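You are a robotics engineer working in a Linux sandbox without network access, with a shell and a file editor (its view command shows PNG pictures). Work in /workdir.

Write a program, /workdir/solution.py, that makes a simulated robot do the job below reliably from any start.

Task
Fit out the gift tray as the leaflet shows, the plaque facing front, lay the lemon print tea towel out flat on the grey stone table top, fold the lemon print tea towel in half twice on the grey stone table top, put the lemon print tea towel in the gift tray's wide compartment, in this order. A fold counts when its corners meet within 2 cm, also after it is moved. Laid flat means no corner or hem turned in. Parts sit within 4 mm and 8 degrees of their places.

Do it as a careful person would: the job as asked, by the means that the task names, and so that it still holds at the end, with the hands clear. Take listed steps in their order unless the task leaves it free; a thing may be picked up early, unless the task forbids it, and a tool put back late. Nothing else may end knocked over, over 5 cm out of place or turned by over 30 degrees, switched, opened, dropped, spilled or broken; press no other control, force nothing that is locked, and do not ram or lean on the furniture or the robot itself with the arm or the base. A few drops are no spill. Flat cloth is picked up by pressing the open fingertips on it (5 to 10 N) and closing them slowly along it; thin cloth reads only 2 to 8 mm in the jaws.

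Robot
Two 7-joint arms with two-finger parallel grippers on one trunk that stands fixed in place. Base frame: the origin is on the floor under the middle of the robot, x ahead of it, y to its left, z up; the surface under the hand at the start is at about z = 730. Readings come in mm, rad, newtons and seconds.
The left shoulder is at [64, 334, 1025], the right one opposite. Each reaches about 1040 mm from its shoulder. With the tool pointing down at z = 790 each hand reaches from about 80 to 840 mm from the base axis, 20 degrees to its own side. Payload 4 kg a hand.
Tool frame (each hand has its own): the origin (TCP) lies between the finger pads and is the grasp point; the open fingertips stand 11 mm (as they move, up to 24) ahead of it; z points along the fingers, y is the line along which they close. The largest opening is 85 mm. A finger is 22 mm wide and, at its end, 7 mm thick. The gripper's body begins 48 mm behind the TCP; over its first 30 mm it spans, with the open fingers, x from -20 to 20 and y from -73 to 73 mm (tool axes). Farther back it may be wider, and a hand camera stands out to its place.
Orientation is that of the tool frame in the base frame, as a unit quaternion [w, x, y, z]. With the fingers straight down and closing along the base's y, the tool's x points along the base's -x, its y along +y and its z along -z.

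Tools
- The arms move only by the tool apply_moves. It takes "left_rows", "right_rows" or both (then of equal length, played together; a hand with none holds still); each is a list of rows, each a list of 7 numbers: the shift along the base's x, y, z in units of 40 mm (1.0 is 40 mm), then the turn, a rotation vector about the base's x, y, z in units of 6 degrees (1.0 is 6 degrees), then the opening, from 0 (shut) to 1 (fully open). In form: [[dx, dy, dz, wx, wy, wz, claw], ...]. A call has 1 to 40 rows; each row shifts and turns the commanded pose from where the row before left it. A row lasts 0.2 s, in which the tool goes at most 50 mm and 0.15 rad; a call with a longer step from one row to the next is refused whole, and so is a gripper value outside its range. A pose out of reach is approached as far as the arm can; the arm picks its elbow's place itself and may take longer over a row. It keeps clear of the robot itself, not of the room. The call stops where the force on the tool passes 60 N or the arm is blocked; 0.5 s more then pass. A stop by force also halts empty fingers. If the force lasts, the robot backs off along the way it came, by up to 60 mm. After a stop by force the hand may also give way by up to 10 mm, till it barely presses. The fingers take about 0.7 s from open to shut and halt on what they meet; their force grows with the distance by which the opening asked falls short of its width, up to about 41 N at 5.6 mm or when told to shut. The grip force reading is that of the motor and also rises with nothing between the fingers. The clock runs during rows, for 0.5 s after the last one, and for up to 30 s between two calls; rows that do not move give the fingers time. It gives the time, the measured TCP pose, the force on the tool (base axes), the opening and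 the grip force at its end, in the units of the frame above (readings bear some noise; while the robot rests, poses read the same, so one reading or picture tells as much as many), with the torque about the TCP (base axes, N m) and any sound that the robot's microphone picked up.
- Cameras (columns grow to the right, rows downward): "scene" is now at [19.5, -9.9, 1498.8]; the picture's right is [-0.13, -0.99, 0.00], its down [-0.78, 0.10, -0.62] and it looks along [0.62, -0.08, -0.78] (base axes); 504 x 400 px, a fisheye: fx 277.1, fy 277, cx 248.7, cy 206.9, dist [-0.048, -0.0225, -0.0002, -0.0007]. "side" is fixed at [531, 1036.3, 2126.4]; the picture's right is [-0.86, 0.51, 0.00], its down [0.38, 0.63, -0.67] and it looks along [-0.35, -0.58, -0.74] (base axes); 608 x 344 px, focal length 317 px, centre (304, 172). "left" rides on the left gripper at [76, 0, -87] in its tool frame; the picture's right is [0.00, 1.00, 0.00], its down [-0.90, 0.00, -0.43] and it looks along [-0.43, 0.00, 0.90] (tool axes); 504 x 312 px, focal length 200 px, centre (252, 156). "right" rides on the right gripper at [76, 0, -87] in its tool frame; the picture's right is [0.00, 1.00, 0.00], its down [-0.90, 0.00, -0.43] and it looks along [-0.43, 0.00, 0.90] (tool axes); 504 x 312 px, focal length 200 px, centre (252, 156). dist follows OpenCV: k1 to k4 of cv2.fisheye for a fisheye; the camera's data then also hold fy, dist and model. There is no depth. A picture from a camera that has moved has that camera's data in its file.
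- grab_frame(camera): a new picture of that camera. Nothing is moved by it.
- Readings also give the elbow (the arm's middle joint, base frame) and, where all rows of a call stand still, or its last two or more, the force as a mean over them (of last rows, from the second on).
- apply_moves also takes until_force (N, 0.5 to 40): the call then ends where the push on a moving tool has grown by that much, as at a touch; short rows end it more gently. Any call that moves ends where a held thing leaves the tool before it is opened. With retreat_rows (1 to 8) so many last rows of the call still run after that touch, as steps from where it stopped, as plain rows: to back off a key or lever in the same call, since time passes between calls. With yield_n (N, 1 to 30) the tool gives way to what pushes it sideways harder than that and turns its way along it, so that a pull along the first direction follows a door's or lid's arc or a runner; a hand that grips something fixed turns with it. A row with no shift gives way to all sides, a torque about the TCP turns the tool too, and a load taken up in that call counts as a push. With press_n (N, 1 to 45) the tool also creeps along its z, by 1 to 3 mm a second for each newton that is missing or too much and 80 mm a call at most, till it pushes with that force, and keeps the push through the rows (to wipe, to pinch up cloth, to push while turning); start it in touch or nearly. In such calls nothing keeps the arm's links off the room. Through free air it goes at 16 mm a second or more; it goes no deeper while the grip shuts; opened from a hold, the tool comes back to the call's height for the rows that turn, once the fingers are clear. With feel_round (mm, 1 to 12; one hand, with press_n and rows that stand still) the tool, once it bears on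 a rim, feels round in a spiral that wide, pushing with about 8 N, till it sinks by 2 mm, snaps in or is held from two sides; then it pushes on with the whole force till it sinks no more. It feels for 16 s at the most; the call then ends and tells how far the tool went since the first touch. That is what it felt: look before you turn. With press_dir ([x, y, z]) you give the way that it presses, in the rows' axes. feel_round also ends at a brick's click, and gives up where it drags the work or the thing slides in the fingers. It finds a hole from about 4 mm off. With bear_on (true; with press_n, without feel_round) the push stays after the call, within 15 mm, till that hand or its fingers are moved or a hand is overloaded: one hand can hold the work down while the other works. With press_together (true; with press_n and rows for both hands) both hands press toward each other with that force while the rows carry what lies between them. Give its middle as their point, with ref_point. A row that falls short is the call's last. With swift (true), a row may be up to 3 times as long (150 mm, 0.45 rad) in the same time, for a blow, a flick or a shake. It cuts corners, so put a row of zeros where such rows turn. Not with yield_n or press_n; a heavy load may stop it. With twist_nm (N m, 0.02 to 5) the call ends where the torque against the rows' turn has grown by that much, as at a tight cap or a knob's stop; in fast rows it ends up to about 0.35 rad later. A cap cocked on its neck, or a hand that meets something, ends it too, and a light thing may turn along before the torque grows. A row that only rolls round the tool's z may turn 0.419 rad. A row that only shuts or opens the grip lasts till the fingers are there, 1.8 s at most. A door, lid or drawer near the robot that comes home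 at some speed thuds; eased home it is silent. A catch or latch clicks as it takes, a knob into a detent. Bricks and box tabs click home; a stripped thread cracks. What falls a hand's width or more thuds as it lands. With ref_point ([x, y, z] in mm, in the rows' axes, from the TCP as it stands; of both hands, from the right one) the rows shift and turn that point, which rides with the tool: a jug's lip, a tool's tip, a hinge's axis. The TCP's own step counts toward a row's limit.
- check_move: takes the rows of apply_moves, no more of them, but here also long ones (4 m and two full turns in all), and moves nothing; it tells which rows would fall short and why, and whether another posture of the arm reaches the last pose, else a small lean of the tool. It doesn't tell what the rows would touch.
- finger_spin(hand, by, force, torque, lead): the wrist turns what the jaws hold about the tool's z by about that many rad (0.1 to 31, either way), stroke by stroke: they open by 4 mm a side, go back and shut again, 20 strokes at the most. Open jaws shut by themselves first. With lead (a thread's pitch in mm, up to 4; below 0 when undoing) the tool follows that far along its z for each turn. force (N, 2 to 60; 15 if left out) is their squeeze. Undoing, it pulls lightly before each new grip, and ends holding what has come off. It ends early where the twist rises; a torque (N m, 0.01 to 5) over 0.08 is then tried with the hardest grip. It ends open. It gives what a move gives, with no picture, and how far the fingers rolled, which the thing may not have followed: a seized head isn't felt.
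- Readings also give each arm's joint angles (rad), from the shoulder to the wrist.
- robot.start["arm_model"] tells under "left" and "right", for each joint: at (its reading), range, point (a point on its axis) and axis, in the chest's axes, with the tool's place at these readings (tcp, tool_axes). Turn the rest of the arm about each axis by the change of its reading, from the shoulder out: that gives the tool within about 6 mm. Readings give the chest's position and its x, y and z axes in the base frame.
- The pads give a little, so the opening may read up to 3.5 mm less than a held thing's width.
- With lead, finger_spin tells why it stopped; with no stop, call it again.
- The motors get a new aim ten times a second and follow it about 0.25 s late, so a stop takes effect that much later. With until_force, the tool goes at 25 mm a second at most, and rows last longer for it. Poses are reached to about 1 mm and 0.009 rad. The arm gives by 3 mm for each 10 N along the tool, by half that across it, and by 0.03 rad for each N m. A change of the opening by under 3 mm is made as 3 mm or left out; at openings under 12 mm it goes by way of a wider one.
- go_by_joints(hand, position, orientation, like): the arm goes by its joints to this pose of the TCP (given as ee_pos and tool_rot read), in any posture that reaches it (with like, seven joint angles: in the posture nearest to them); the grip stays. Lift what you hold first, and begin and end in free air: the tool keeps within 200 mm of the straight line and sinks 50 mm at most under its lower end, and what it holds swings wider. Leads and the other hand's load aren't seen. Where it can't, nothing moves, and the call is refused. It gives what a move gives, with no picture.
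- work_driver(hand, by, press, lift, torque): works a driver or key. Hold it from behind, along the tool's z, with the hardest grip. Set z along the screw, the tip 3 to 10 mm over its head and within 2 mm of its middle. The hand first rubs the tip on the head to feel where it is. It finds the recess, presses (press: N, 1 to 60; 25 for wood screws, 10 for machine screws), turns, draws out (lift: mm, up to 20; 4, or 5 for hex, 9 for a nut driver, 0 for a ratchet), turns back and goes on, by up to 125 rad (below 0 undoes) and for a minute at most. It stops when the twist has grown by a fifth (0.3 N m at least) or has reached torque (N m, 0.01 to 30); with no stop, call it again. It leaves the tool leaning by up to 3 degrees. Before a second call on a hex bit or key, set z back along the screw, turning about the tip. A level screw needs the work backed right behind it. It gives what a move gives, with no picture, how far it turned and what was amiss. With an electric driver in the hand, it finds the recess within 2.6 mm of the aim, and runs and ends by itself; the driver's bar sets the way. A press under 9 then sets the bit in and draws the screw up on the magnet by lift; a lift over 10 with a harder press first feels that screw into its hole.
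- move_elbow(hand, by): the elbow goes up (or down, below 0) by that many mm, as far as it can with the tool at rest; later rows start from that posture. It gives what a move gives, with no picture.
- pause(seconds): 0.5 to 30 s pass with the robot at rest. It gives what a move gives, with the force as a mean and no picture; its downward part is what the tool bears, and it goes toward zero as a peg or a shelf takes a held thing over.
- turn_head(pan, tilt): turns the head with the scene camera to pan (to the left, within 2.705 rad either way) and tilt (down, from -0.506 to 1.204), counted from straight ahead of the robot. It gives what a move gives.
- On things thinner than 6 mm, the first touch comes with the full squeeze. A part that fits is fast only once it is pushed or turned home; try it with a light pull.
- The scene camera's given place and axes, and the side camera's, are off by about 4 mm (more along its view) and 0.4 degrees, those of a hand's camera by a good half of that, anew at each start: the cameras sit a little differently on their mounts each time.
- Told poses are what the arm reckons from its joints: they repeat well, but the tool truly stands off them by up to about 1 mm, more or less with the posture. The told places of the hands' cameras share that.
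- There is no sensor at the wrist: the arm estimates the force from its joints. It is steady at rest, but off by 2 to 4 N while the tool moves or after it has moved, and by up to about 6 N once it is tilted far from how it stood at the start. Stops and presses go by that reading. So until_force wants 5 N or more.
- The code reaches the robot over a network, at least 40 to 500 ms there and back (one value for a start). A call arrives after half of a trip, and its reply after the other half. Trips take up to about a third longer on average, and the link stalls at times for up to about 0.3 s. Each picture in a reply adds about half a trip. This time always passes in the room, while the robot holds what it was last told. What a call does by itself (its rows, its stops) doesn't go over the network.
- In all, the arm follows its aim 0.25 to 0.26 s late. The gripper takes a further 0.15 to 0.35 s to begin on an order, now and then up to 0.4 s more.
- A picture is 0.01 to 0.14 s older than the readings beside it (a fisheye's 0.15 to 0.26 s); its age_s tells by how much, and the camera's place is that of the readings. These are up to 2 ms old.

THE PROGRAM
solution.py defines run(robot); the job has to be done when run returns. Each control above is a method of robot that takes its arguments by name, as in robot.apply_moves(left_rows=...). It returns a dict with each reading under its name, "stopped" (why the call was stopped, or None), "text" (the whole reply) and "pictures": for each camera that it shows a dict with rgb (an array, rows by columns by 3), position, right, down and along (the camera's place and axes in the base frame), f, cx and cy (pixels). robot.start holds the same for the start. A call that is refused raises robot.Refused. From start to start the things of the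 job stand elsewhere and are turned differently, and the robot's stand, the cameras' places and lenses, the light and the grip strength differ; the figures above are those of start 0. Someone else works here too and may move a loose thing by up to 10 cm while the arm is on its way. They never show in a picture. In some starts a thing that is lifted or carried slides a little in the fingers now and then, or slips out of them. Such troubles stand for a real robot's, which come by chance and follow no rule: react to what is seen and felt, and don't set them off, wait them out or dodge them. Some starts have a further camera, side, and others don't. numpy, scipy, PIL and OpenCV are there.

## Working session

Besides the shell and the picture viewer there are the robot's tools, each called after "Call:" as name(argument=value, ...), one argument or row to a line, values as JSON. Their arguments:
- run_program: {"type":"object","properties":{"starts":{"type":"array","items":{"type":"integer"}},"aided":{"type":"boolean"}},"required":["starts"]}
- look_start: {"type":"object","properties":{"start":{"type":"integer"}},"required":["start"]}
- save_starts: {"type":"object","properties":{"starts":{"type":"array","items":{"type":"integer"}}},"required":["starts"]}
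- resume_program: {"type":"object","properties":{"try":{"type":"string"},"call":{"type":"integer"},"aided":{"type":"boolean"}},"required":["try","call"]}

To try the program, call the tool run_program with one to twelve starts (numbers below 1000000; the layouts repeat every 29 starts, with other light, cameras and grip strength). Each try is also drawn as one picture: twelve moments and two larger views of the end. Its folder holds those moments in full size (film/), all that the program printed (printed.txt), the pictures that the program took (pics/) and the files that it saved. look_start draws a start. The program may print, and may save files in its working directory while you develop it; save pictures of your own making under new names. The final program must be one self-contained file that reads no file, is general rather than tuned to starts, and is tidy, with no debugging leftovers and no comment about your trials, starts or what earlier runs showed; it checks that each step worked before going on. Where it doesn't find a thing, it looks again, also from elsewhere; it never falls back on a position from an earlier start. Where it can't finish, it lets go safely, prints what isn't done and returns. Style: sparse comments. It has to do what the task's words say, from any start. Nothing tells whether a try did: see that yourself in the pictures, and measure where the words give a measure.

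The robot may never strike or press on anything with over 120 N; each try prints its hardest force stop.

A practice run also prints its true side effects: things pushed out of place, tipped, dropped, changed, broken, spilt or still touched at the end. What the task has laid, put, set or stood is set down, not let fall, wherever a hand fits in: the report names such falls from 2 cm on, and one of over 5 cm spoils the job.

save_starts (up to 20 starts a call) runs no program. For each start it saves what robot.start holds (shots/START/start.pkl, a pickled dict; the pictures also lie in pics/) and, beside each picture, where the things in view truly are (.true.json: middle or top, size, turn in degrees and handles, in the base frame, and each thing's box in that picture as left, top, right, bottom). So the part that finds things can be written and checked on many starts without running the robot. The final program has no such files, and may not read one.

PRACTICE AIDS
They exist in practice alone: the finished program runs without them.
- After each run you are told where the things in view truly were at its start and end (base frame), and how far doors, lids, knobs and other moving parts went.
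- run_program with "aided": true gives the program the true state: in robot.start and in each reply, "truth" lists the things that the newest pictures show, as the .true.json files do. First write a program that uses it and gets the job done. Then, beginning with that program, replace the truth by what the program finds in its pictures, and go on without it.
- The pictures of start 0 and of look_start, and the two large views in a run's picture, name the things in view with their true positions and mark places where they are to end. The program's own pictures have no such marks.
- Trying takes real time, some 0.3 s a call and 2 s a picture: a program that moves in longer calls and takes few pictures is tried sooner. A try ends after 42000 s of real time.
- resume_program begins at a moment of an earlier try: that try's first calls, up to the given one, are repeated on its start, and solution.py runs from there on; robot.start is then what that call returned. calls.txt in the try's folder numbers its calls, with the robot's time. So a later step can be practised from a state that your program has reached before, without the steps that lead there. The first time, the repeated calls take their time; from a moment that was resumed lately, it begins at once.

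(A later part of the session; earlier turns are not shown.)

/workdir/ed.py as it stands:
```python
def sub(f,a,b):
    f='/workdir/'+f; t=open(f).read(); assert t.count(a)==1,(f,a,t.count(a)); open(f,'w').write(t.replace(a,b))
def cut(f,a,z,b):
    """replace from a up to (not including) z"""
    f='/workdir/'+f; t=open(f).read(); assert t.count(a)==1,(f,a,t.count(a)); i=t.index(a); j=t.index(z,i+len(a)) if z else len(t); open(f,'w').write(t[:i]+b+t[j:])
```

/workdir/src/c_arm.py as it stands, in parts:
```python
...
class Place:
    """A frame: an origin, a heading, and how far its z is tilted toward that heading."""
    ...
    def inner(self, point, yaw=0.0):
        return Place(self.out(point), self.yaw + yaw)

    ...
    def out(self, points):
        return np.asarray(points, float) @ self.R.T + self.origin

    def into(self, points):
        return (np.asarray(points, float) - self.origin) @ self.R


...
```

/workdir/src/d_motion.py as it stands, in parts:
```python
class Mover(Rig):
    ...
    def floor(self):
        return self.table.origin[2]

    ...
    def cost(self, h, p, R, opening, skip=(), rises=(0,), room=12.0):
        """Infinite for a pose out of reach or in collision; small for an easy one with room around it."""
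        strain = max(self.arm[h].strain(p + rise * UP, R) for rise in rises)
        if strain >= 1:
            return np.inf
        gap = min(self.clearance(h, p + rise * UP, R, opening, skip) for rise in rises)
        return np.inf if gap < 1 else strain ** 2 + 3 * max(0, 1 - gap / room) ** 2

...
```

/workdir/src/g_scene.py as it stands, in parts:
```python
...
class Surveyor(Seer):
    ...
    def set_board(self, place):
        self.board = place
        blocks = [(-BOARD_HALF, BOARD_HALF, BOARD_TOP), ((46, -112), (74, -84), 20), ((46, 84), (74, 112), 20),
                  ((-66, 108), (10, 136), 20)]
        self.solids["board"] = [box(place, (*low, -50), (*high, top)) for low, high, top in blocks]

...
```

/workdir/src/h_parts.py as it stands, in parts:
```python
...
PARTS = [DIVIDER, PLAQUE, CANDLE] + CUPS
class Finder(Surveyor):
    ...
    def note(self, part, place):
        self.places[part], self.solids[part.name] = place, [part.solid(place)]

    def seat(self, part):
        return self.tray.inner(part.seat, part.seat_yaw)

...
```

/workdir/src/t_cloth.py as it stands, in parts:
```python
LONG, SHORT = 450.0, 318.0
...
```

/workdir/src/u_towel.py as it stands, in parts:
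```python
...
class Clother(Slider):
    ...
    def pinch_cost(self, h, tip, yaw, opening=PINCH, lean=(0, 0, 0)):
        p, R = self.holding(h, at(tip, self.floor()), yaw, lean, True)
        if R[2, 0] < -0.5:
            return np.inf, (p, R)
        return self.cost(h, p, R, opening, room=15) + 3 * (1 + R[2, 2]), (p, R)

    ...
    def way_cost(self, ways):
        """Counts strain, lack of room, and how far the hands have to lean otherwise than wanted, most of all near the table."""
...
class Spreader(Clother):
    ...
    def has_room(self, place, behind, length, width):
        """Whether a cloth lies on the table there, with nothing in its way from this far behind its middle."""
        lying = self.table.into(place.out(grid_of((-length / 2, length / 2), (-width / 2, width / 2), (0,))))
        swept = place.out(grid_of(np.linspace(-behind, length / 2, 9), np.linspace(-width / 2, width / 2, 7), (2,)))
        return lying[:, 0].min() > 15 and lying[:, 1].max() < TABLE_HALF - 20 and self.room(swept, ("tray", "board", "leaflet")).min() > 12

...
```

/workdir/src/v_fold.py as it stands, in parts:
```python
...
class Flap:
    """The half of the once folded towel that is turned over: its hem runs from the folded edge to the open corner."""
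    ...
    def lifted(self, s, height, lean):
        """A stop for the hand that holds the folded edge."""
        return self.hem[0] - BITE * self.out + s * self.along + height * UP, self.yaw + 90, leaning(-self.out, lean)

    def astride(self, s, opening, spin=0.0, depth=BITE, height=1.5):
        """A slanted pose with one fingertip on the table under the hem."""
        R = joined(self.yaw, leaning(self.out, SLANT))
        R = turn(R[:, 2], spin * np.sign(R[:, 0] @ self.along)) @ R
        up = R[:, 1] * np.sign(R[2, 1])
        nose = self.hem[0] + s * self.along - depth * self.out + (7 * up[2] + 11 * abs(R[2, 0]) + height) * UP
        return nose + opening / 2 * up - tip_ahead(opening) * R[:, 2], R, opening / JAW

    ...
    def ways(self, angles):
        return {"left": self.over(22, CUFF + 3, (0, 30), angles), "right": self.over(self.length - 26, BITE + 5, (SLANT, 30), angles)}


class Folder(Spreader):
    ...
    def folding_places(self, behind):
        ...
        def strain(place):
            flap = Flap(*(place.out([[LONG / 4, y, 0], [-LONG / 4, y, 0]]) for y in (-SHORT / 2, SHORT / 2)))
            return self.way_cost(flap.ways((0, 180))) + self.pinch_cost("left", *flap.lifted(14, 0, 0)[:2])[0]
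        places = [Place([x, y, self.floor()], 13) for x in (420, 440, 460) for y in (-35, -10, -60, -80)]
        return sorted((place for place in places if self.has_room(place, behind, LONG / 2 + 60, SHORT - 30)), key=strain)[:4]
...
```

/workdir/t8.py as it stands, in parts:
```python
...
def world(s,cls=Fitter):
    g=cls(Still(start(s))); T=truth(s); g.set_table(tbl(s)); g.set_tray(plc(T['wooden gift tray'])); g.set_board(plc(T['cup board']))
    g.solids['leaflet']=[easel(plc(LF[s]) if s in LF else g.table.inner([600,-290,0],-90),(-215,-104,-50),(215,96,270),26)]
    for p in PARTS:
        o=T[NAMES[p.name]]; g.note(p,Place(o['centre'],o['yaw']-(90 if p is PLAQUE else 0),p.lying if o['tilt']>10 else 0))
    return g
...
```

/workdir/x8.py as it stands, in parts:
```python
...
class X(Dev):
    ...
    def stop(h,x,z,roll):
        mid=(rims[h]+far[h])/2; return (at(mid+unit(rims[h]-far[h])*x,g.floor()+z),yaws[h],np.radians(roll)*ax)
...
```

```bash
cd /workdir && cat src/t_cloth.py src/s_slide.py
```

```text
LONG, SHORT = 450.0, 318.0
STITCH, INSET, FLAP = 3.0, 17.0, 53.0


def left_of(d):
    return np.cross(UP, d)


def unburnt(pic):
    """The picture with what is too bright for the camera counted as very bright."""
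    colour = pic["colour"].copy()
    burnt = pic["rgb"][..., :2].min(-1) >= 249
    colour[burnt] *= np.maximum(1.35 / colour[burnt, :1], 1)
    return dict(pic, colour=colour)


def cloth_mask(colour, usable, step):
    """The towel and its stripe. Where glare takes the cream away, cloth is what is lighter than the table nearby."""
    light, yellow, red = tints(colour, 0.7)
    cream = opened((yellow > 0.13) & (red < 0.045) & (light > 0.3) & usable, 1)
    lemon = opened((yellow > 0.45) & (red < 0.03 + 0.08 * yellow) & usable, 1)
    bare = (usable & ~near(cream | (yellow < -0.16), 35 / step) & (light > 0.6)).astype(np.float32)
    ground = cv2.GaussianBlur(colour[..., 0] * bare, (0, 0), 25 / step) + 1e-4
    ground /= cv2.GaussianBlur(bare, (0, 0), 25 / step) + 1e-4
    bright = (colour[..., 0] > 1.13 * np.maximum(ground, 1)) & usable
    around = cv2.morphologyEx(colour[..., 0], cv2.MORPH_CLOSE, disc(9 / step))
    stripe = (yellow < 0.03) & (colour[..., 0] < 0.72 * around) & closed(cream | bright, 9 / step)
    stripe |= (yellow < -0.2) & usable & near(cream | bright, 7 / step)
    glare = bright & (near(stripe, 11 / step) | near(lemon, 24 / step))
    parts = [b for b in blobs(closed(cream | stripe | lemon | glare, 2)) if (b & lemon).sum() > 300 / step ** 2]
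    if not parts:
        raise Trouble("the towel is not in view")
    mask = opened(ndimage.binary_fill_holes(parts[0]), 2)
    return mask, stripe & mask


def outline_of(sheet, mask):
    """Evenly spaced points round a mask, with the mask to their left."""
    rim = max(cv2.findContours(mask.astype(np.uint8), cv2.RETR_EXTERNAL, cv2.CHAIN_APPROX_NONE)[0], key=len)
    line = sheet.point(ndimage.gaussian_filter1d(rim[:, 0, ::-1].astype(float), 1.5, axis=0, mode="wrap"))
    if np.cross(line, np.roll(line, -1, 0))[:, 2].sum() < 0:
        line = line[::-1]
    line = np.vstack([line, line[:1]])
    arc = np.r_[0, np.cumsum(np.linalg.norm(np.diff(line, axis=0), axis=1))]
    return np.stack([np.interp(np.arange(0, arc[-1], STITCH), arc, line[:, i]) for i in range(3)], 1)


class Nook:
    """A point of the outline with the ways onward and back from it; true for a corner of the towel itself."""

    def __init__(self, index, tip, onward, back, true):
        self.index, self.tip, self.onward, self.back, self.true = index, tip, onward, back, true
        self.inward = unit(onward + back + 0.2 * left_of(onward - back))


class Line:
    """Two points to hang the towel from, left and right as seen toward its nearer end, with the flap between them and that end."""

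    def __init__(self, left, right, flap, cost):
        self.ends, self.flap, self.cost = (left, right), flap, cost
        wide = norm(left - right) > SHORT + 10
        self.width, self.length = (LONG, SHORT) if wide else (SHORT, LONG)


class Cloth:
    """The towel as it shows from above: its outline, where that is a hem with its blue stripe, and its corners."""

    def __init__(self, sheet, colour, seen, allowed):
        self.sheet, self.colour, self.seen = sheet, colour, seen
        self.mask, self.stripe = cloth_mask(colour, seen & allowed, sheet.step)
        self.area = self.mask.sum() * sheet.step ** 2
        self.middle = sheet.points[self.mask].mean(0)
        self.depth = cv2.distanceTransform(self.mask.astype(np.uint8), cv2.DIST_L2, 5) * sheet.step
        self.outline = outline_of(sheet, self.mask)
        way = unit(self.shifted(4) - self.shifted(-4))
        inside = self.outline + np.arange(5, 22, 1.5)[:, None, None] * left_of(way)
        striped = sheet.sample(self.stripe, inside).max(0) > 0.4
        self.hemmed = ndimage.uniform_filter1d(striped.astype(float), 11, mode="wrap") > 0.55
        a, b = unit(self.outline - self.shifted(-13)), unit(self.shifted(13) - self.outline)
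        self.bend = np.degrees(np.arctan2(np.cross(a, b)[:, 2], (a * b).sum(1)))
        peaks = (self.bend > 52) & (self.bend == ndimage.maximum_filter1d(self.bend, 41, mode="wrap"))
        self.tips = [self.nook_at(k) for k in np.flatnonzero(peaks)]
        self.corners = [nook for nook in self.tips if nook.true]

    def shifted(self, count):
        return np.roll(self.outline, -count, 0)

    def nook_at(self, k):
        n, runs = len(self.outline), (np.arange(3, 24), -np.arange(3, 24))
        ways = [unit(self.outline[(k + run[15:]) % n].mean(0) - self.outline[(k + run[:5]) % n].mean(0)) for run in runs]
        true = min(self.hemmed[(k + run) % n].mean() for run in runs) > 0.7
        return Nook(k, self.outline[k], *ways, bool(true))

    def hem_lines(self):
        """For each end of the towel, the line nearest to it that joins two straight hems, if there is one."""
        spots = np.flatnonzero(ndimage.minimum_filter1d(self.hemmed, 19, mode="wrap") & (abs(self.bend) < 16))
        if not len(spots):
            return
        points, ways = self.outline[spots], unit(self.shifted(10) - self.shifted(-10))[spots]
        along, across = (np.einsum("knx,kx->kn", self.outline - points[:, None], axis) for axis in (ways, left_of(ways)))
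        ahead, behind = ((sense * along * (across < 45)).max(1) for sense in (1, -1))
        chords, forward = points - points[:, None], unit(ways[:, None] - ways)
        skew = abs((unit(chords) * forward).sum(-1))
        fits = (ways @ ways.T < -0.85) & ((chords * left_of(forward)).sum(-1) > 220) & (skew < 0.2)
        fits &= (np.minimum(ahead[:, None], behind) >= FLAP) & (np.maximum(ahead[:, None], behind) < 0.36 * (ahead + behind))
        while fits.any():
            i, j = np.unravel_index(np.where(fits, ahead[:, None] + behind + 100 * skew, np.inf).argmin(), fits.shape)
            end = np.roll(self.hemmed, -spots[i])[:(spots[j] - spots[i]) % len(self.outline)]
            sharp = sum(norm(corner.tip - points[k]) < 80 and self.blunt(corner) < 10 for corner in self.corners for k in (i, j))
            flap = max(ahead[i], behind[j])
            yield Line(*(points[k] + INSET * left_of(ways[k]) for k in (j, i)), flap, flap / 20 - 2 * sharp - 3 * end.mean())
            fits &= forward @ forward[i, j] < 0.7

    def tip_lines(self, opening):
        """Lines between two outermost points; good ones are long, have little cloth ahead and hems behind them."""
        n, run = len(self.outline), np.arange(5, 40)
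        for j, i in {tuple(int(np.argmax(self.outline @ direction(yaw + off))) for off in (50, -50)) for yaw in range(0, 360, 15)}:
            left, right = self.outline[[j, i]]
            forward = left_of(unit(right - left))
            worth = min(norm(left - right), SHORT) - max(norm(left - right) - LONG, 0) * 3 - 2 * ((self.outline - left) @ forward).max()
            worth += 90 * (self.hemmed[(j + run) % n].mean() + self.hemmed[i - run].mean())
            worth += 60 * sum(norm(corner.tip - tip) < 25 for corner in self.corners for tip in (left, right))
            yield Line(*(self.room_for(tip, forward, opening) for tip in (left, right)), 0, 20 - worth / 40)

    def room_for(self, tip, way, opening):
        """The point nearest to a tip at which both open fingertips stand on the cloth."""
        grid = np.stack(np.meshgrid(np.arange(-90, 91, 2.0), np.arange(-90, 91, 2.0), [0.0]), -1).reshape(-1, 3)
        feet = np.array([s * (opening / 2 + 6) * way + t * 9 * left_of(way) for s in (-1, 1) for t in (-1, 1)])
        depth = self.sheet.sample(self.depth, tip + grid[:, None] + feet).min(1)
        return tip + grid[np.argmin(np.linalg.norm(grid, axis=1) + 1000 * (depth < 2))]

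    def box(self):
        """The least rectangle round the outline: its frame, with y the axis nearer to the base's y, and its size."""
        middle, size, angle = cv2.minAreaRect(self.outline[:, :2].astype(np.float32))
        quarters = int(round(angle / 90))
        return Place(at(middle, self.middle[2]), angle - 90 * quarters), np.roll(size, quarters)

    def quad(self):
        """The four outermost points: near right, far right, far left, near left."""
        flat = self.box()[0].into(self.outline)
        return self.outline[np.argmax(flat[:, :2] @ np.array([[-1, 1, 1, -1], [-1, -1, 1, 1]]), 0)]

    def squared(self):
        """The same corners, taken where the sides next to them would meet."""
        quad, corners = self.quad(), []
        for corner, before, after in zip(quad, np.roll(quad, 1, 0), np.roll(quad, -1, 0)):
            ways = unit([before - corner, after - corner])
            normals = np.array([left_of(way) for way in ways])[:, :2]
            points = np.array([self.rim(corner + 32 * way, inward)[:2] for way, inward in zip(ways, ways[::-1])])
            corners.append(at(np.linalg.solve(normals, (normals * points).sum(1)), corner[2]))
        return np.array(corners)

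    def rim(self, point, inward):
        """Where the line through a point close to the outline crosses it."""
        line = self.outline - point
        close = (abs(line @ left_of(inward)) < 9) & (abs(line @ inward) < 60)
        return point + inward * (np.median(line[close] @ inward) if close.any() else 0)

    def across(self, a, b, inset):
        """On the line through two points close to the outline, the two that lie this far within it."""
        return np.array([self.rim(p, unit(q - p)) + inset * unit(q - p) for p, q in ((a, b), (b, a))])

    def blunt(self, corner):
        """How far a corner stays behind the point where its two hems would meet."""
        n = len(self.outline)
        a, b = (self.outline[(corner.index + run) % n].mean(0) for run in (np.arange(8, 24), -np.arange(8, 24)))
        normals = np.array([left_of(corner.onward), left_of(corner.back)])[:, :2]
        meet = np.linalg.lstsq(normals, [normals[0] @ a[:2], normals[1] @ b[:2]], rcond=None)[0]
        return float((corner.tip[:2] - meet) @ corner.inward[:2])

    def is_open(self):
        return len(self.corners) == 4 and self.hemmed.mean() > 0.9 and self.area > 0.6 * LONG * SHORT

    def gathers(self):
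        """For an open towel: by how much its most gathered side is short, and two points between which to pull that out."""
        tips = np.array([corner.tip - self.blunt(corner) * corner.inward for corner in self.corners])
        sides = np.linalg.norm(np.roll(tips, -1, 0) - tips, axis=1)
        short = np.maximum(np.roll([LONG, SHORT] * 2, int(sides[1::2].sum() > sides[::2].sum())) - sides, 1)
        k = short.argmax()
        a, b, c, d = np.roll(tips, -k, 0)
        share = max(short[k - 2] / (short[k] + short[k - 2]), 0.1)
        return short[k], self.across(a + share * (d - a), b + share * (c - b), 10)

    def lies_flat(self, slack=9.0):
        return self.is_open() and self.hemmed.mean() > 0.98 and max(map(self.blunt, self.corners)) < 10 and self.gathers()[0] < slack


TIP = 23.0
BOARD_HANDLES = [((60, -98, BOARD_TOP + 2), 90)]
TRAY_HANDLES = [((-146, 0, 16), 90), ((0, 134, 16), 0), ((0, -134, 16), 0)]


def straight(start, goal, point):
    yield [Place(start.origin + t * (goal.origin - start.origin), start.yaw + t * wrap(goal.yaw - start.yaw))
           for t in np.linspace(0, 1, 5)]


def trailing(start, goal, point):
    """Courses on which a thing held at a point follows like a trailer, so that it hardly twists the jaws."""
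    axle = -at(point, 0) * (115 / norm(point[:2])) ** 2
    need = goal.out(axle) - start.out(axle)
    for delay in (0, 0.5, 1):
        yaws = start.yaw + wrap(goal.yaw - start.yaw) * np.clip(np.linspace(0, 2, 13) - delay, 0, 1)
        ways = np.array([direction(yaw + heading(point)) for yaw in (yaws[1:] + yaws[:-1]) / 2])
        lengths = ways @ np.linalg.solve(ways.T @ ways + 0.5 * np.eye(3), need)
        rest = need - lengths @ ways
        steps = lengths[:, None] * ways + unit(rest) * min(norm(rest), 15 + abs(lengths).sum() / 5) / len(ways)
        yield [Place(p, yaw).inner(-axle) for p, yaw in zip(np.cumsum([start.out(axle), *steps], 0), yaws)]


def amiss(a, b):
    """How far two places differ; below 1 they count as the same."""
    return np.hypot(norm(a.origin - b.origin) / 28, wrap(a.yaw - b.yaw) / 13)


class Slider(Fitter):
    """Slides the empty board out of the way and the tray within reach of both hands, and both back again."""

    def course_cost(self, name, stops, goal):
        """Small for a short course to the goal that keeps the tray off the leaflet, the wall and what lies to its left."""
        cost = 6 * amiss(stops[-1], goal) / amiss(stops[0], goal) + sum(norm(a.origin - b.origin) for a, b in zip(stops, stops[1:])) / 200
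        if name == "tray":
            corners = np.array([stop.out(grid_of((-150, 0, 150), (-138, 0, 138), (3,))) for stop in stops + [goal]])
            gaps, reach = self.room(corners, ("room", "leaflet")).min(1), self.table.into(corners)[..., 1].max(1)
            cost += max(min(gaps[0], gaps[-1], 15) - gaps.min(), reach.max() - max(reach[0], reach[-1]) - 25, 0) / 2
        return cost

    def slide(self, name, start, goal, handles, courses):
        """Slides a thing by a handle to the goal, or half of the way where that is easier; gives its new place."""
        options, others = [], set(self.solids) - {"room", "leaflet"}
        for (point, yaw), share in product(handles, (1, 2)):
            for stops in (course[:len(course) // share + 1] for course in courses(start, goal, point)):
                base = self.course_cost(name, stops, goal)
                for side, pitch, h in product((0, 180), range(-40, 41, 10), HANDS):
                    R = tool(yaw + side, pitch)
                    way = [(stop.out(point + 11 * abs(R[2, 0]) * UP - TIP * R[:, 2]), stop.R @ R) for stop in stops]
                    cost = base + (pitch / 30) ** 2
                    if all(cost < option[0] for option in options):
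                        cost += self.cost(h, *way[0], 50, (name,), (0, 80)) + self.cost(h, *way[-1], 50, others, (0, 80))
                        options.append((cost + max(self.cost(h, *pose, 10, others) for pose in way), h, way, stops[-1]))
        cost, h, way, end = min(options, key=lambda option: option[0])
        if cost == np.inf:
            raise Trouble(f"the {name} cannot be reached")
        self.park(other(h), 30)
        self.travel(h, way[0][0] + 32 * UP, way[0][1], self.floor() + 130, 56)
        if not self.touch(h, way[0][0], 10):
            self.grip(h, 0)
        held = 3 < self.width(h) < 40
        if held:
            self.move({h: way[1:]}, step=18, swing=3)
        self.release(h)
        self.park(h, 30)
        return end if held else start

    def shift_board(self, goal):
        for attempt in range(6):
            self.set_board(self.board_in(self.gaze(self.board.origin)) or self.board)
            if amiss(self.board, goal) < 1:
                return
            self.set_board(self.slide("board", self.board, goal, BOARD_HANDLES, straight))
        raise Trouble("the board does not slide to its place")

    def shift_tray(self, goal):
        for attempt in range(6):
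            self.find_tray()
            for part in PARTS:
                self.note(part, self.seat(part))
            if amiss(self.tray, goal) < 1 + attempt / 8:
                return
            self.set_tray(self.slide("tray", self.tray, goal, TRAY_HANDLES, trailing))
        raise Trouble("the tray does not slide to its place")
```

```bash
cd /workdir && for f in build.py ex.sh rs.sh exp_head.py exp_tray.py exp_towel.py x7.py x11.py t32.py tw.sh; do echo "### $f"; cat $f; done
```

```text
### build.py
"""build.py EXP [RUN CALL]: solution.py from src + dev wrappers; embeds the state of RUN at CALL for a resume"""
import sys,glob,pickle,base64
txt=''.join(open(f).read() for f in sorted(glob.glob('src/[a-y]_*.py')))
state=None
if len(sys.argv)>2:
    from t8 import *
    run,call=sys.argv[2],int(sys.argv[3]); s=int(run.split('start')[1].split('_')[0]); Lg=pickle.load(open(f'runs/{run}/log.pkl','rb'))[:call]
    state=next((e[2]['state'] for e in Lg[::-1] if 'state' in e[2]),None)
    if state is None:
        g=world(s%29); f=lambda p:(p.origin.tolist(),p.yaw); _,F=replay(run,Seer); o=[o for o in F if o[0]=='right'][-4]; prep(g,o)
        state=dict(table=f(g.table),tray=f(g.tray),board=f(g.board),leaflet=f(plc(LF[s%29])),mount=[0]*6,grey={'right':g.grey['right'].tolist()})
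    st=start(s%29); state['start']={k:st[k] for k in ('arm_model','chest position','left_joint angles','right_joint angles')}; state['s']=s
txt+='\nSTATE=%r\n'%(state,)
open('solution.py','w').write(txt+''.join(open(f).read() for f in ('exp_head.py','exp_tray.py','exp_towel.py',sys.argv[1])))
### ex.sh
(cat $1; echo "PARAMS=$2") > x_.py; python3 build.py x_.py ${3:-022_start66} ${4:-297} && python3 -m py_compile solution.py
### rs.sh
r=$(ls runs | tail -1); grep -v '^S[0-9]' runs/$r/out.txt | sed 's/, /,/g' | cut -c1-170
python3 - $r "$@" <<'F'
from lib import *
run=sys.argv[1]; n=int(sys.argv[2]) if len(sys.argv)>2 else 6
fs=[f for f in sorted(glob.glob(f'runs/{run}/pics/*.png')) if not os.path.basename(f).startswith('000')][-n:]
cv2.imwrite('v/b.png',mont([cv2.resize(cv2.imread(f)[80:220,172:332],None,fx=1.5,fy=1.5,interpolation=cv2.INTER_CUBIC) for f in fs],6,['']*len(fs)))
F
### exp_head.py
import time,pickle
LOG=[]; TRUTH={}
_call=Rig.call
OUT=open('out.txt','w')
def P(*a): print(*a,file=OUT,flush=True)
def call(self,name,**a):
    t=time.time(); r=_call(self,name,**a)
    for o in r.get('truth') or []: TRUTH[o['name']]=o
    LOG.append((name,a,{k:v for k,v in r.items() if k!='pictures'},time.time()-t))
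    if name=='grab_frame': pickle.dump(LOG,open('log.pkl','wb'))
    odd=[l[:130] for l in r['text'].split('\n') if 'short' in l or ('stopped' in l and 'as was asked' not in l)]
    if odd and name!='check_move': P('  !',len(LOG),odd)
    return r
Rig.call=call
def thing(g,n):
    for o in g.robot.start.get('truth') or []: TRUTH.setdefault(o['name'],o)
    for t in TRUTH.values():
        if n in t['name']: return t
NAMES={'divider':'tray divider','plaque':'gift plaque','candle':'citrus candle','green cup':'green gift cup','yellow cup':'yellow gift cup','blue cup':'blue gift cup'}
def err(a,b): return np.r_[b.into(a.origin)[:2],wrap(a.yaw-b.yaw)].round(1).tolist() if a is not None else None
def plc(o): return Place(at(o['centre'],730),o['yaw'])
def true_place(g,part):
    o=thing(g,NAMES[part.name]); return Place(o['centre'],o['yaw']-(90 if part is PLAQUE else 0),o['tilt'] if o['tilt']>10 else 0)
def L(v,n=1): return np.round(v,n).tolist()
T0=time.time()
def guarded(f):
    def run(robot):
        try: f(robot)
        except Exception:
            import traceback; P(traceback.format_exc()[-200:])
        pickle.dump(LOG,open('log.pkl','wb'))
    return run
### exp_tray.py
def tdiff(g,part,pl):
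    o=thing(g,NAMES[part.name])
    if pl is None or o is None: return None
    d=pl.into(o['centre']) if not part.round else np.array(o['centre'])-pl.origin
    return '%s%s'%(L(d),' tilt%d/%.0f'%(o['tilt'],pl.tilt) if o['tilt']>2 or pl.tilt>2 else '')
def tag(*t): LOG[-1][2]['tag']=tuple((x.origin,x.R) if isinstance(x,Place) else x for x in t)
class TrayDev:
    def take_stock(s,pic,parts):
        LOG[-1][2]['mount']=s.mount; super().take_stock(pic,parts); bad=[p.name for p in parts if p not in s.places or thing(s,NAMES[p.name]) and norm(s.places[p].origin-thing(s,NAMES[p.name])['centre'])>5]
        if bad: P('stock',bad)
    def plan(s,part):
        c,f=super().plan(part); P(part.name,c.hand[0],'cost %.1f'%c.cost,PITCHES[c.pitch],'w%.0f'%c.across,'seat' if f else 'bench%.0f'%c.target.place.tilt,'c%d'%len(LOG)); return c,f
    def confirmed(s,pic,part,place,*a):
        tag('near',part.name,place); r=super().confirmed(pic,part,place,*a)
        if r is None: f,sc=s.fitted([pic],part,place); P('    unconfirmed %.2f'%sc,L(f.origin-place.origin),'true',tdiff(s,part,place))
        return r
    def sighted(s,c,o):
        r=super().sighted(c,o); P('    see',tdiff(s,c.part,r)); return r
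    def insert(s,c):
        n=len(LOG); r=super().insert(c); P('    down',r,L(s.pos('right')[2]-c.end()[0][2]),[k for e in LOG[n:] for k in('press_n','feel_round') if k in e[1]]); return r
    def is_seated(s,part):
        r=super().is_seated(part); tag('after',part.name); o=thing(s,NAMES[part.name])
        P('    seated',r,*((L(plc(thing(s,'wooden gift')).into(o['centre'])-part.seat),o['tilt']) if o else ())); return r
    def peer(s,part,place,eye):
        r=super().peer(part,place,eye); tag('peer',part.name,place,eye); P('    peer %.2f'%r[1],tdiff(s,part,r[0])); return r
    def advance(s,part):
        try: return super().advance(part)
        except Trouble as e: P('    TROUBLE',str(e)[4:],'c%d'%len(LOG),L(s.table.into(s.pos('right')),0),s.width('right')); raise
### exp_towel.py
def tw(g): return thing(g,'towel')
def cor(g): return np.array(tw(g)['own_corners'])
T0=time.time()
def say(g,m):
    P('%s c=%d t=%.0f r=%.0f'%(m,len(LOG),g.now['time'],time.time()-T0),(g.table.into(cor(g))).round().astype(int).tolist(),tw(g)['lies_open'],g.width('left'),g.width('right'))
def show_cloth(c,extra=()):
    im=np.clip(c.colour*150,0,255).astype(np.uint8)[...,::-1].copy(); im[~c.seen]//=3
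    ix=lambda p:tuple(int(v) for v in np.round(c.sheet.index(p)[::-1]))
    for p,h in zip(c.outline,c.hemmed):
        if not h: cv2.circle(im,ix(p),1,(255,0,255),-1)
    for n in c.tips: cv2.circle(im,ix(n.tip),7,(0,0,255) if n.true else (255,255,255),2)
    for p in extra: cv2.drawMarker(im,ix(np.array(p)),(0,0,0),cv2.MARKER_TILTED_CROSS,9,1)
    return im
def calls():
    return len(LOG)
class Dev(TrayDev,Folder):
    n=0; im=None
    def frame(s,c):
        r=super().frame(c); f=lambda p:(p.origin.tolist(),p.yaw)
        if getattr(s,'towel',0): LOG[-1][2]['state']=dict(table=f(s.table),tray=f(s.tray),board=f(s.board),leaflet=f(s.leaflet),pack=s.pack and f(s.pack),mount=s.mount.tolist(),grey={k:v.tolist() for k,v in s.grey.items()})
        return r
    def save(s):
        k=int(np.clip(s.last.sheet.index(s.last.middle)[1]-204,0,s.im.shape[1]-407)); cv2.imwrite('cloth_%02d.png'%s.n,s.im[:400,k:k+407][::-1,::-1])
    def cloth_seen(s,*a,**k):
        c=super().cloth_seen(*a,**k); s.n+=1; s.last=c; s.im=show_cloth(c,cor(s)); s.save()
        q=c.corners; say(s,'S%d%s a=%.2f n=%d'%(s.n,a[0][0],c.area/LONG/SHORT,len(q))+(' %s %s hem=%.2f'%([round(norm(a.tip-b.tip)) for a,b in zip(q,q[1:]+q[:1])],[round(c.blunt(k)) for k in q],c.hemmed.mean()) if len(q)==4 else ''))
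        return c
    def pinch(s,poses,*a,**k):
        for h,pose in poses.items() if s.im is not None else ():
            tip=pose[0]+TIP*pose[1][:,2]; ix=lambda p:tuple(int(v) for v in np.round(s.last.sheet.index(p)[::-1]))
            o=(a[0] if a else PINCH)/2+3
            for e in (o,-o): cv2.line(s.im,ix(tip+e*pose[1][:,1]-11*unit(at(pose[1][:,0],0))),ix(tip+e*pose[1][:,1]+11*unit(at(pose[1][:,0],0))),(255,0,0) if h=='left' else (0,0,0),3)
            s.save()
        w=super().pinch(poses,*a,**k); P('   pinch',*['%s %s/%.0f'%(h,s.width(h),s.now[h+'_grasp_force']) for h in poses]); return w
    def slide(s,name,a,b,*k):
        n=len(LOG); tr=lambda:plc(thing(s,'wooden gift' if name=='tray' else 'cup board')); e0=err(a,tr()); r=super().slide(name,a,b,*k)
        P('   slid',name,'seen',e0,round(norm(a.origin-b.origin)),round(wrap(b.yaw-a.yaw)),'F',max(round(norm(e[2].get(h+'_contact_force',0))) for e in LOG[n:] for h in HANDS),'MISS'*(r is a)); return r
    def carry(s,ways,*a,**k):
        r=super().carry(ways,*a,**k)
        if k: P('   stretched',[s.width(h) for h in ways],'%.0f'%norm(s.tip('left')-s.tip('right')),'taut' if r else '')
        return r
    def lay_anew(s,line,lift):
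        P('   lay flap %.0f cost %.1f span %.0f yaw %.0f swing %.0f'%(line.flap,line.cost,norm(np.subtract(*line.ends)),wrap(lift.place.yaw-s.table.yaw),lift.swing)); super().lay_anew(line,lift)
    def smooth(s,a,b): P('   smooth %.0f %.0f'%(a,norm(b[0]-b[1]))); super().smooth(a,b)
    def loosen(s,c): P('   loosen'); super().loosen(c)
    def put_down(s):
        import traceback; P('   put_down',traceback.format_exc().split('\n')[-2][11:]); super().put_down()
def gaps(g):
    c=cor(g); return sorted(round(norm(c[i]-c[j])) for i in range(4) for j in range(i))
class Again:
    def __init__(s,robot):
        s.r=robot; s.start=dict(robot.start); s.start.update(robot.pause(seconds=0.5)); now=dict(s.start); s.start.update(STATE['start']); s.now=now
        s.start['pictures']={'scene':{'position':np.array([20,0,1499.])}}; s.start['truth']=robot.start.get('truth')
    def __getattr__(s,k): return getattr(s.r,k)
def resumed(robot,cls=Dev):
    r=Again(robot); g=cls(r); g.now.update(r.now); S=STATE
    g.set_table(Place(*S['table'])); g.set_tray(Place(*S['tray'])); g.set_board(Place(*S['board'])); g.leaflet=Place(*S['leaflet'])
    g.solids["leaflet"]=[easel(g.leaflet,(-215,-104,-50),(215,96,270),26)]; g.mount=np.array(S['mount'],float); g.grey={k:np.array(v) for k,v in S['grey'].items()}
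    g.towel=1; g.pack=S.get('pack') and Place(*S['pack'])
    for p in PARTS: g.note(p,g.seat(p))
    return g
### x7.py
def sides(c): q=c.quad(); return [round(norm(q[i]-q[(i+1)%4])) for i in range(4)]
def snaps(g,m=''):
    for h in HANDS: g.frame(h)
    P('  ',m,'c=%d'%len(LOG),gaps(g),g.width('left'),g.width('right'))
class Late(Exception): pass
class X(Dev):
    limit=3300
    def next_lay(s,c):
        if time.time()-T0>s.limit: raise Late
        return super().next_lay(c)
    def lay_pack(s,*a): snaps(s,'held'); super().lay_pack(*a)
    def play(s,tr,**k):
        r=super().play(tr,**k)
        if k.get('press_n')==6: P('   drawn',*['%s %s/%.0f'%(h,s.width(h),s.now[h+'_grasp_force']) for h in tr])
        return r
    def carry(s,ways,*a,**k):
        r=super().carry(ways,*a,**k)
        if s.pack and len(ways['left'])>3: snaps(s,'laid')
        return r
@guarded
def run(robot):
    g=X(robot); v=int(abs(robot.start['left_ee_pos'][0])*10+abs(robot.start['right_ee_pos'][1])*10)
    try: g.fit_out()
    except Trouble as e: P('TRAY FAILED',e); g.clear_hands()
    P('DONE t',g.now['time'],'real %.0f'%(time.time()-T0)); P('TOWEL'); home=g.board; tray=g.tray
    g.shift_board(g.table.inner([625,g.table.into(home.origin)[1],0],-90)); t0=g.now['time']; g.towel=1
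    try: g.spread()
    except (Late,Trouble): pass
    cloth=g.last; P('SPREAD',cloth.lies_flat(),round(g.now['time']-t0),sides(cloth))
    if cloth.area<0.85*LONG*SHORT: return
    g.first_fold(cloth); cloth=g.view_bed(g.pack.origin,380); P('FOLD1',cloth.box()[1].round(),sides(cloth),gaps(g))
    g.second_fold(cloth); cloth=g.view_bed(g.pack.origin,300); P('FOLD2',cloth.box()[1].round(),sides(cloth),gaps(g))
    g.shift_tray(g.serving_place()); cloth=g.view_bed(g.pack.origin,300)
    g.put_in_tray(cloth); g.wait('left'); g.look('right',g.tray.out([-46,0,0]),300); P('TRAY',gaps(g),L(g.tray.into(cor(g)),0))
    g.shift_tray(tray); g.shift_board(home); say(g,'HOME')
### x11.py
def snaps(g,m=''):
    g.frame('right')
    P(m,(g.table.into(cor(g))).round().astype(int).tolist(),gaps(g),tw(g)['top_z']-730,['%s/%.0f'%(g.width(h),g.now[h+'_grasp_force']) for h in HANDS])
class X(Dev):
    def edge_pose(s,h,clamp,out,yaw,gap,tilt,pitch=0):
        lean=np.radians(tilt)*left_of(out)+np.radians(pitch)*direction(yaw+90)
        return s.holding(h,at(clamp+out*gap/2,s.floor()),yaw,lean,True)
    def edge_pinch(s,clamps,out,yaws,opening,shut,drop=3.0):
        tilt=np.degrees(drop/(opening+7)); pose=lambda h,gap:s.edge_pose(h,clamps[h],out,yaws[h],gap,tilt)
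        s.stand_on({h:pose(h,opening) for h in clamps},opening)
        claws=np.maximum(closing(opening),shut/JAW); lag=np.r_[claws[0],claws[:-1]]
        s.play({h:[(at(pose(h,max(g*JAW,6))[0],s.aim[h][0][2]),s.aim[h][1],c) for g,c in zip(lag,claws)] for h in clamps},press_n=8,press_dir=DOWN)
def trial(g,roll,deep,end,endroll):
    cloth=g.view_bed(g.bed.origin,380); g.pack=Place(cloth.middle,90)
    a,b,c,d=cloth.quad(); A,B='left','right'; z0=g.floor()
    out=left_of(unit(d-a)); side=unit(a-d); fold=left_of(out)
    edge=cloth.rim(d-24*out,side); n1=cloth.rim(d+40*side,-out); n1=n1+side*((edge-n1)@side); L_=(cloth.rim(a-24*out,-side)-edge)@side
    RB=joined(heading(side),np.radians(roll)*side)
    def under(s,x,op,spin=0,z=1.5):
        R=turn(RB[:,2],spin)@RB; up=R[:,1]*np.sign(R[2,1])
        nose=at(n1+s*side-x*out,z0+7*up[2]+11*abs(R[2,0])+z)
        return nose+op/2*up-tip_ahead(op)*R[:,2],R,op/JAW
    yA=heading(-out); hold=lambda s,z:g.holding(A,at(edge+s*side,z0+z),yA)
    P('apart',g.apart({A:hold(45,55),B:under(40,deep,50,40)[:2]}),L(under(40,deep,50,40)[1][:,0],2),L_)
    g.travel(B,*under(60,-30,50,40,30)[:2],z0+130,50)
    g.pinch({A:hold(14,0)},44); g.move({A:[hold(20,25),hold(45,55)]},step=15)
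    g.go(B,*under(40,-25,50,40)); snaps(g,'lifted')
    g.go(B,*under(40,deep,50,40),step=12); snaps(g,'in')
    g.move({B:[under(65,deep,45,25),under(95,deep,34,0)],A:[hold(32,40),hold(22,12)]},step=8); snaps(g,'mid')
    g.go(B,*under(L_-end,deep,34),step=10); snaps(g,'end')
    ops=[34,28,22,16,11,0,0,0]
    g.play({B:[(*under(L_-end,deep,max(o,3))[:2],c/JAW) for o,c in zip([34]+ops,ops)]}); snaps(g,'shut')
    g.let_go([A],30,50); mouth=n1+(L_-end)*side
    depth=41; rimA=cloth.rim(d+22*side,-out); yaws={A:heading(-side),B:heading(side)}
    g.edge_pinch({A:rimA-depth*out},out,yaws,depth+7,0)
    mids={A:(rimA+cloth.rim(c+22*side,out))/2,B:(mouth+cloth.rim(b-end*side,out))/2}
    r={A:156-depth-3,B:156-deep-5}; ax=fold*np.sign(split(RB)[1]@fold); r0={A:0,B:roll}
    arc=lambda T:{h:[(at(mids[h]+out*r[h]*np.cos(np.radians(t)),z0+(r[h]-22)*np.sin(np.radians(t))+12),yaws[h],np.radians(r0[h]*(1-ramp(t,10,80))-endroll*ramp(t,80,160))*ax) for t in T] for h in HANDS}
    g.carry(arc([10,25,45,65,90]),20); snaps(g,'up')
    g.carry(arc([110,130,150,165,180]),20); snaps(g,'laid')
    upper={h:R[:,1]*np.sign(R[:,1]@out) for h,(_,R) in g.aim.items()}
    g.play({h:[(p+t*10*upper[h],R,26/JAW) for t in (0,0.01,0.6,1)] for h,(p,R) in g.aim.items()})
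    g.move({h:[(p-x*out+z*UP,R) for x,z in ((35,15),(50,60))] for h,(p,R) in g.aim.items()},step=15)
    g.wait(A); g.look(B,(b+c)/2+70*out,220,[0]); snaps(g,'top')
@guarded
def run(robot):
    trial(resumed(robot,X),*PARAMS)
### t32.py
from t8 import *
for s in range(29):
    g=world(s,Folder); g.set_board(g.table.inner([625,g.table.into(g.board.origin)[1],0],-90))
    for p in PARTS: g.note(p,g.seat(p))
    pl=g.folding_places(192)
    if not pl: print(s,'none'); continue
    P=pl[0]; F=Flap(*(P.out([[113,y,0],[-113,y,0]]) for y in (-156,156)))
    c1=g.way_cost(F.ways((0,45,90,135,180))); c2=max(g.cost('right',*F.astride(*a)[:2],a[1]) for a in ((50,46,40,-25),(200,34))); c3=g.pinch_cost('left',*F.lifted(14,0,0)[:2])[0]
    g.pack=Place(P.out([0,78,0]),heading(F.out)); g.set_tray(g.serving_place())
    for p in PARTS: g.note(p,g.seat(p))
    c4,tips,_,w=g.tow_plan(P.out([[-89,22,0],[89,22,0]]),F.out)
    print(s,P.origin[:2].astype(int),np.round([c1,c2,c3,c4],1),'Lnear'*bool(tips['left'][0]<tips['right'][0]),g.table.into(g.tray.origin)[:2].astype(int),[round(np.degrees(np.arccos(-v[-1][1][2,2]))) for v in g.posed(w).values()],end=' | ' if s%2==0 else '\n')
### tw.sh
# tw.sh RUN [starts]: towel part of the logs, compact
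r=$1; shift
for d in $( [ $# -gt 0 ] && for s in $@; do echo runs/${r}_start$s; done || ls -d runs/${r}_start* ); do echo -n "== ${d##*start} "; sed -n '/^TOWEL/,$p' $d/out.txt | sed 's/\[\[.*\]\]//; s/ c=.* r=[0-9]*//; s/ 8[45]\.[0-9] 8[45]\.[0-9]//; s/^\(S[0-9]*\)r a=/\1 /; s/\(hem=[0-9.]*\|n=[0-3]\) 0\.[0-9]*$/\1/; s/ hem=1.00//; s/ cost [-0-9.]*//; s/pinch right/p/; s/ left / /; s/ swing [-0-9]*//; s/\/[0-9]*//g; s/, /,/g' | cut -c1-110 | grep -v '^  !\|^TOWEL\|slid\|stretched\|^  File\|^    [a-z~^ ]' | tr '\n' '|' | sed 's/  */ /g'; echo; done
```

```bash
cd /workdir && cat t8.py | head -40; cat > t33.py <<'E'
from t8 import *
for s in (11,13,28):
    g=world(s,Folder); g.set_board(g.table.inner([625,g.table.into(g.board.origin)[1],0],-90))
    for p in PARTS: g.note(p,g.seat(p))
    print(s,'table',g.table.origin.round(),round(g.table.yaw,1),'tray',g.tray.origin.round(),round(g.tray.yaw),'centre v',g.table.into([460,0,0]).round())
    for x in (420,440,460,480):
        row=[]
        for y in (-35,-10,15,40,65):
            P=Place([x,y,g.floor()],13)
            if not g.has_room(P,192,LONG/2+60,SHORT-30): row.append('   none   '); continue
            F=Flap(*(P.out([[113,y,0],[-113,y,0]]) for y in (-156,156)))
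            c1=g.way_cost(F.ways((0,45,90,135,180))); c2=max(g.cost('right',*F.astride(*a)[:2],a[1]) for a in ((70,46,40,-30,30),(50,46,40,-25),(200,34))); c3=g.pinch_cost('left',*F.lifted(14,0,0)[:2])[0]
            row.append(str(np.round([c1,c2,c3],1)))
        print(x,*row)
E
python3 t33.py
```

```text
from lib import *
import time
LF=pickle.load(open('leaflets.pkl','rb'))
def world(s,cls=Fitter):
    g=cls(Still(start(s))); T=truth(s); g.set_table(tbl(s)); g.set_tray(plc(T['wooden gift tray'])); g.set_board(plc(T['cup board']))
    g.solids['leaflet']=[easel(plc(LF[s]) if s in LF else g.table.inner([600,-290,0],-90),(-215,-104,-50),(215,96,270),26)]
    for p in PARTS:
        o=T[NAMES[p.name]]; g.note(p,Place(o['centre'],o['yaw']-(90 if p is PLAQUE else 0),p.lying if o['tilt']>10 else 0))
    return g
if __name__=='__main__':
  for s in range(29):
    g=world(s); txt=[]; t0=time.time()
    for p in PARTS:
        t=''
        for k in range(4):
            try: c,f=g.plan(p)
            except Trouble: t+='NONE'; break
            t+='%s%.1f@%d%s%s>'%('L' if c.hand=='left' else '',c.cost,PITCHES[c.pitch],'W' if c.across==60 else '','ly' if c.target.place.tilt>1 else ''); g.note(p,c.target.place)
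            if f: break
        g.note(p,g.seat(p)); txt.append(t[:-1] if t.count('>')>1 or c.cost>1 or 'NONE' in t else '.')
    print(s,' '.join(txt))
11 table [ 184. -463.  730.] -5.0 tray [ 388. -876.  730.] -94 centre v [ 235.  485. -730.]
420    none       none       none       none       none   
440    none       none       none       none       none   
460    none       none       none       none       none   
480    none       none       none       none       none   
13 table [234. -57. 730.] 5.0 tray [ 502. -428.  730.] -92 centre v [ 231.   37. -730.]
420 [inf inf 0.2] [inf 1.7 0.1] [0.5 0.  0.1] [0.6 0.1 0.1] [inf 0.1 0. ]
440 [inf inf 0.2] [inf 1.4 0.1] [0.4 0.  0.1] [0.4 0.  0. ] [0.6 0.1 0. ]
460 [inf inf 0.1] [inf 1.2 0.1] [0.3 0.  0.1] [0.4 0.  0. ] [0.4 0.1 0. ]
480 [inf inf 0.1] [inf 1.  0.1] [0.3 0.  0. ] [0.4 0.  0. ] [0.3 0.  0. ]
28 table [208. -34. 730.] -2.0 tray [ 455. -429.  730.] -105 centre v [ 250.   43. -730.]
420 [inf inf 0.2] [inf inf 0.1] [0.8 0.5 0.1] [0.6 0.1 0.1] [inf 0.1 0. ]
440 [inf inf 0.2] [inf inf 0.1] [0.4 0.  0.1] [0.4 0.  0. ] [0.6 0.1 0. ]
460 [inf inf 0.1] [inf inf 0.1] [0.3 0.  0.1] [0.4 0.  0. ] [0.4 0.1 0. ]
480 [inf inf 0.1] [inf inf 0.1] [0.3 0.  0. ] [0.4 0.  0. ] [0.3 0.  0. ]
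```

```bash
cd /workdir && python3 - <<'E'
from ed import *
sub('src/v_fold.py','''            return self.way_cost(flap.ways((0, 180))) + self.pinch_cost("left", *flap.lifted(14, 0, 0)[:2])[0]
        places = [Place([x, y, self.floor()], 13) for x in (420, 440, 460) for y in (-35, -10, -60, -80)]''','''            threading = max(self.cost("right", *flap.astride(s, 46, 0, -30)[:2], 46) for s in (50, 200))
            return self.way_cost(flap.ways((0, 180))) + self.pinch_cost("left", *flap.lifted(14, 0, 0)[:2])[0] + threading
        places = [Place([x, y, self.floor()], 13) for x in (420, 440, 460) for y in (-35, -10, -60, 15, -80, -100)]''')
E
time python3 t32.py
```

```text
0 [460  15] [0.3 0.  0.1 1.9] Lnear [239 179] [3, 3] | 1 [460  15] [0.3 0.  0.1 1.9] Lnear [ 228 -108] [3, 3]
2 [460  15] [0.3 0.  0.1 1.9] Lnear [273 192] [3, 3] | 3 [460  15] [0.3 0.  0.1 1.9] Lnear [235   3] [3, 3]
4 [460 -10] [0.3 0.  0.1 1.9] Lnear [264 193] [3, 3] | 5 [460  15] [0.3 0.  0.1 1.9] Lnear [264 115] [3, 3]
6 [460  15] [0.3 0.  0.1 1.9] Lnear [239 -81] [3, 3] | 7 [460  15] [0.3 0.  0.1 1.9] Lnear [264 114] [3, 3]
8 [460  15] [0.3 0.  0.1 1.9] Lnear [ 204 -115] [3, 3] | 9 [460  15] [0.3 0.  0.1 1.9] Lnear [ 279 -120] [3, 3]
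10 [460  15] [0.3 0.  0.1 1.9] Lnear [ 270 -138] [3, 3] | 11 [ 440 -100] [0.5 0.  0.2 2. ] Lnear [252 185] [2, 0]
12 [460  15] [0.3 0.  0.1 1.9] Lnear [248 132] [3, 3] | 13 [420 -35] [inf inf 0.2 1.8] Lnear [ 181 -194] [0, 0]
14 [460  15] [0.3 0.  0.1 1.9] Lnear [268  41] [3, 3] | 15 [460  15] [0.3 0.  0.1 1.9] Lnear [252 156] [3, 3]
16 [460  15] [0.3 0.  0.1 1.9] Lnear [263  51] [3, 3] | 17 [460  15] [0.3 0.  0.1 1.9] Lnear [280  91] [3, 3]
18 [460  15] [0.3 0.  0.1 1.9] Lnear [242 -61] [3, 3] | 19 [460  15] [0.3 0.  0.1 1.9] Lnear [249 191] [3, 3]
20 [460  15] [0.3 0.  0.1 1.9] Lnear [270 122] [3, 3] | 21 [460  15] [0.3 0.  0.1 1.9] Lnear [ 266 -128] [3, 3]
22 [460 -35] [0.3 0.  0.1 1.9] Lnear [262 178] [3, 3] | 23 [460  15] [0.3 0.  0.1 1.9] Lnear [ 220 -124] [3, 3]
24 [460  15] [0.3 0.  0.1 1.9] Lnear [266 202] [3, 3] | 25 [460  15] [0.3 0.  0.1 1.9] Lnear [247 169] [3, 3]
26 [460 -60] [0.4 0.  0.1 1.9] Lnear [282 182] [3, 3] | 27 [460  15] [0.3 0.  0.1 1.9] Lnear [238 -85] [3, 3]
28 [420 -35] [inf inf 0.2 1.8] Lnear [ 230 -193] [0, 0] | 
real	0m6.703s
user	0m6.684s
sys	0m0.048s
```

```bash
cd /workdir && python3 - <<'E'
from ed import *
sub('src/v_fold.py','''max(self.cost("right", *flap.astride(s, 46, 0, -30)[:2], 46) for s in (50, 200))''','''max(self.cost("right", *flap.astride(*stop)[:2], stop[1]) for stop in ((50, 46, 40, -25), (200, 34)))''')
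E
time python3 t32.py | grep -o '\b\(11\|13\|28\) \[[^|]*'
```

```text
11 [ 440 -100] [0.5 0.  0.2 2. ] Lnear [252 185] [2, 0]
13 [460  15] [0.3 0.  0.1 1.9] Lnear [ 225 -148] [3, 3]
28 [460  15] [0.3 0.  0.1 1.9] Lnear [ 268 -141] [3, 3] 
real	0m6.596s
user	0m6.605s
sys	0m0.052s
```

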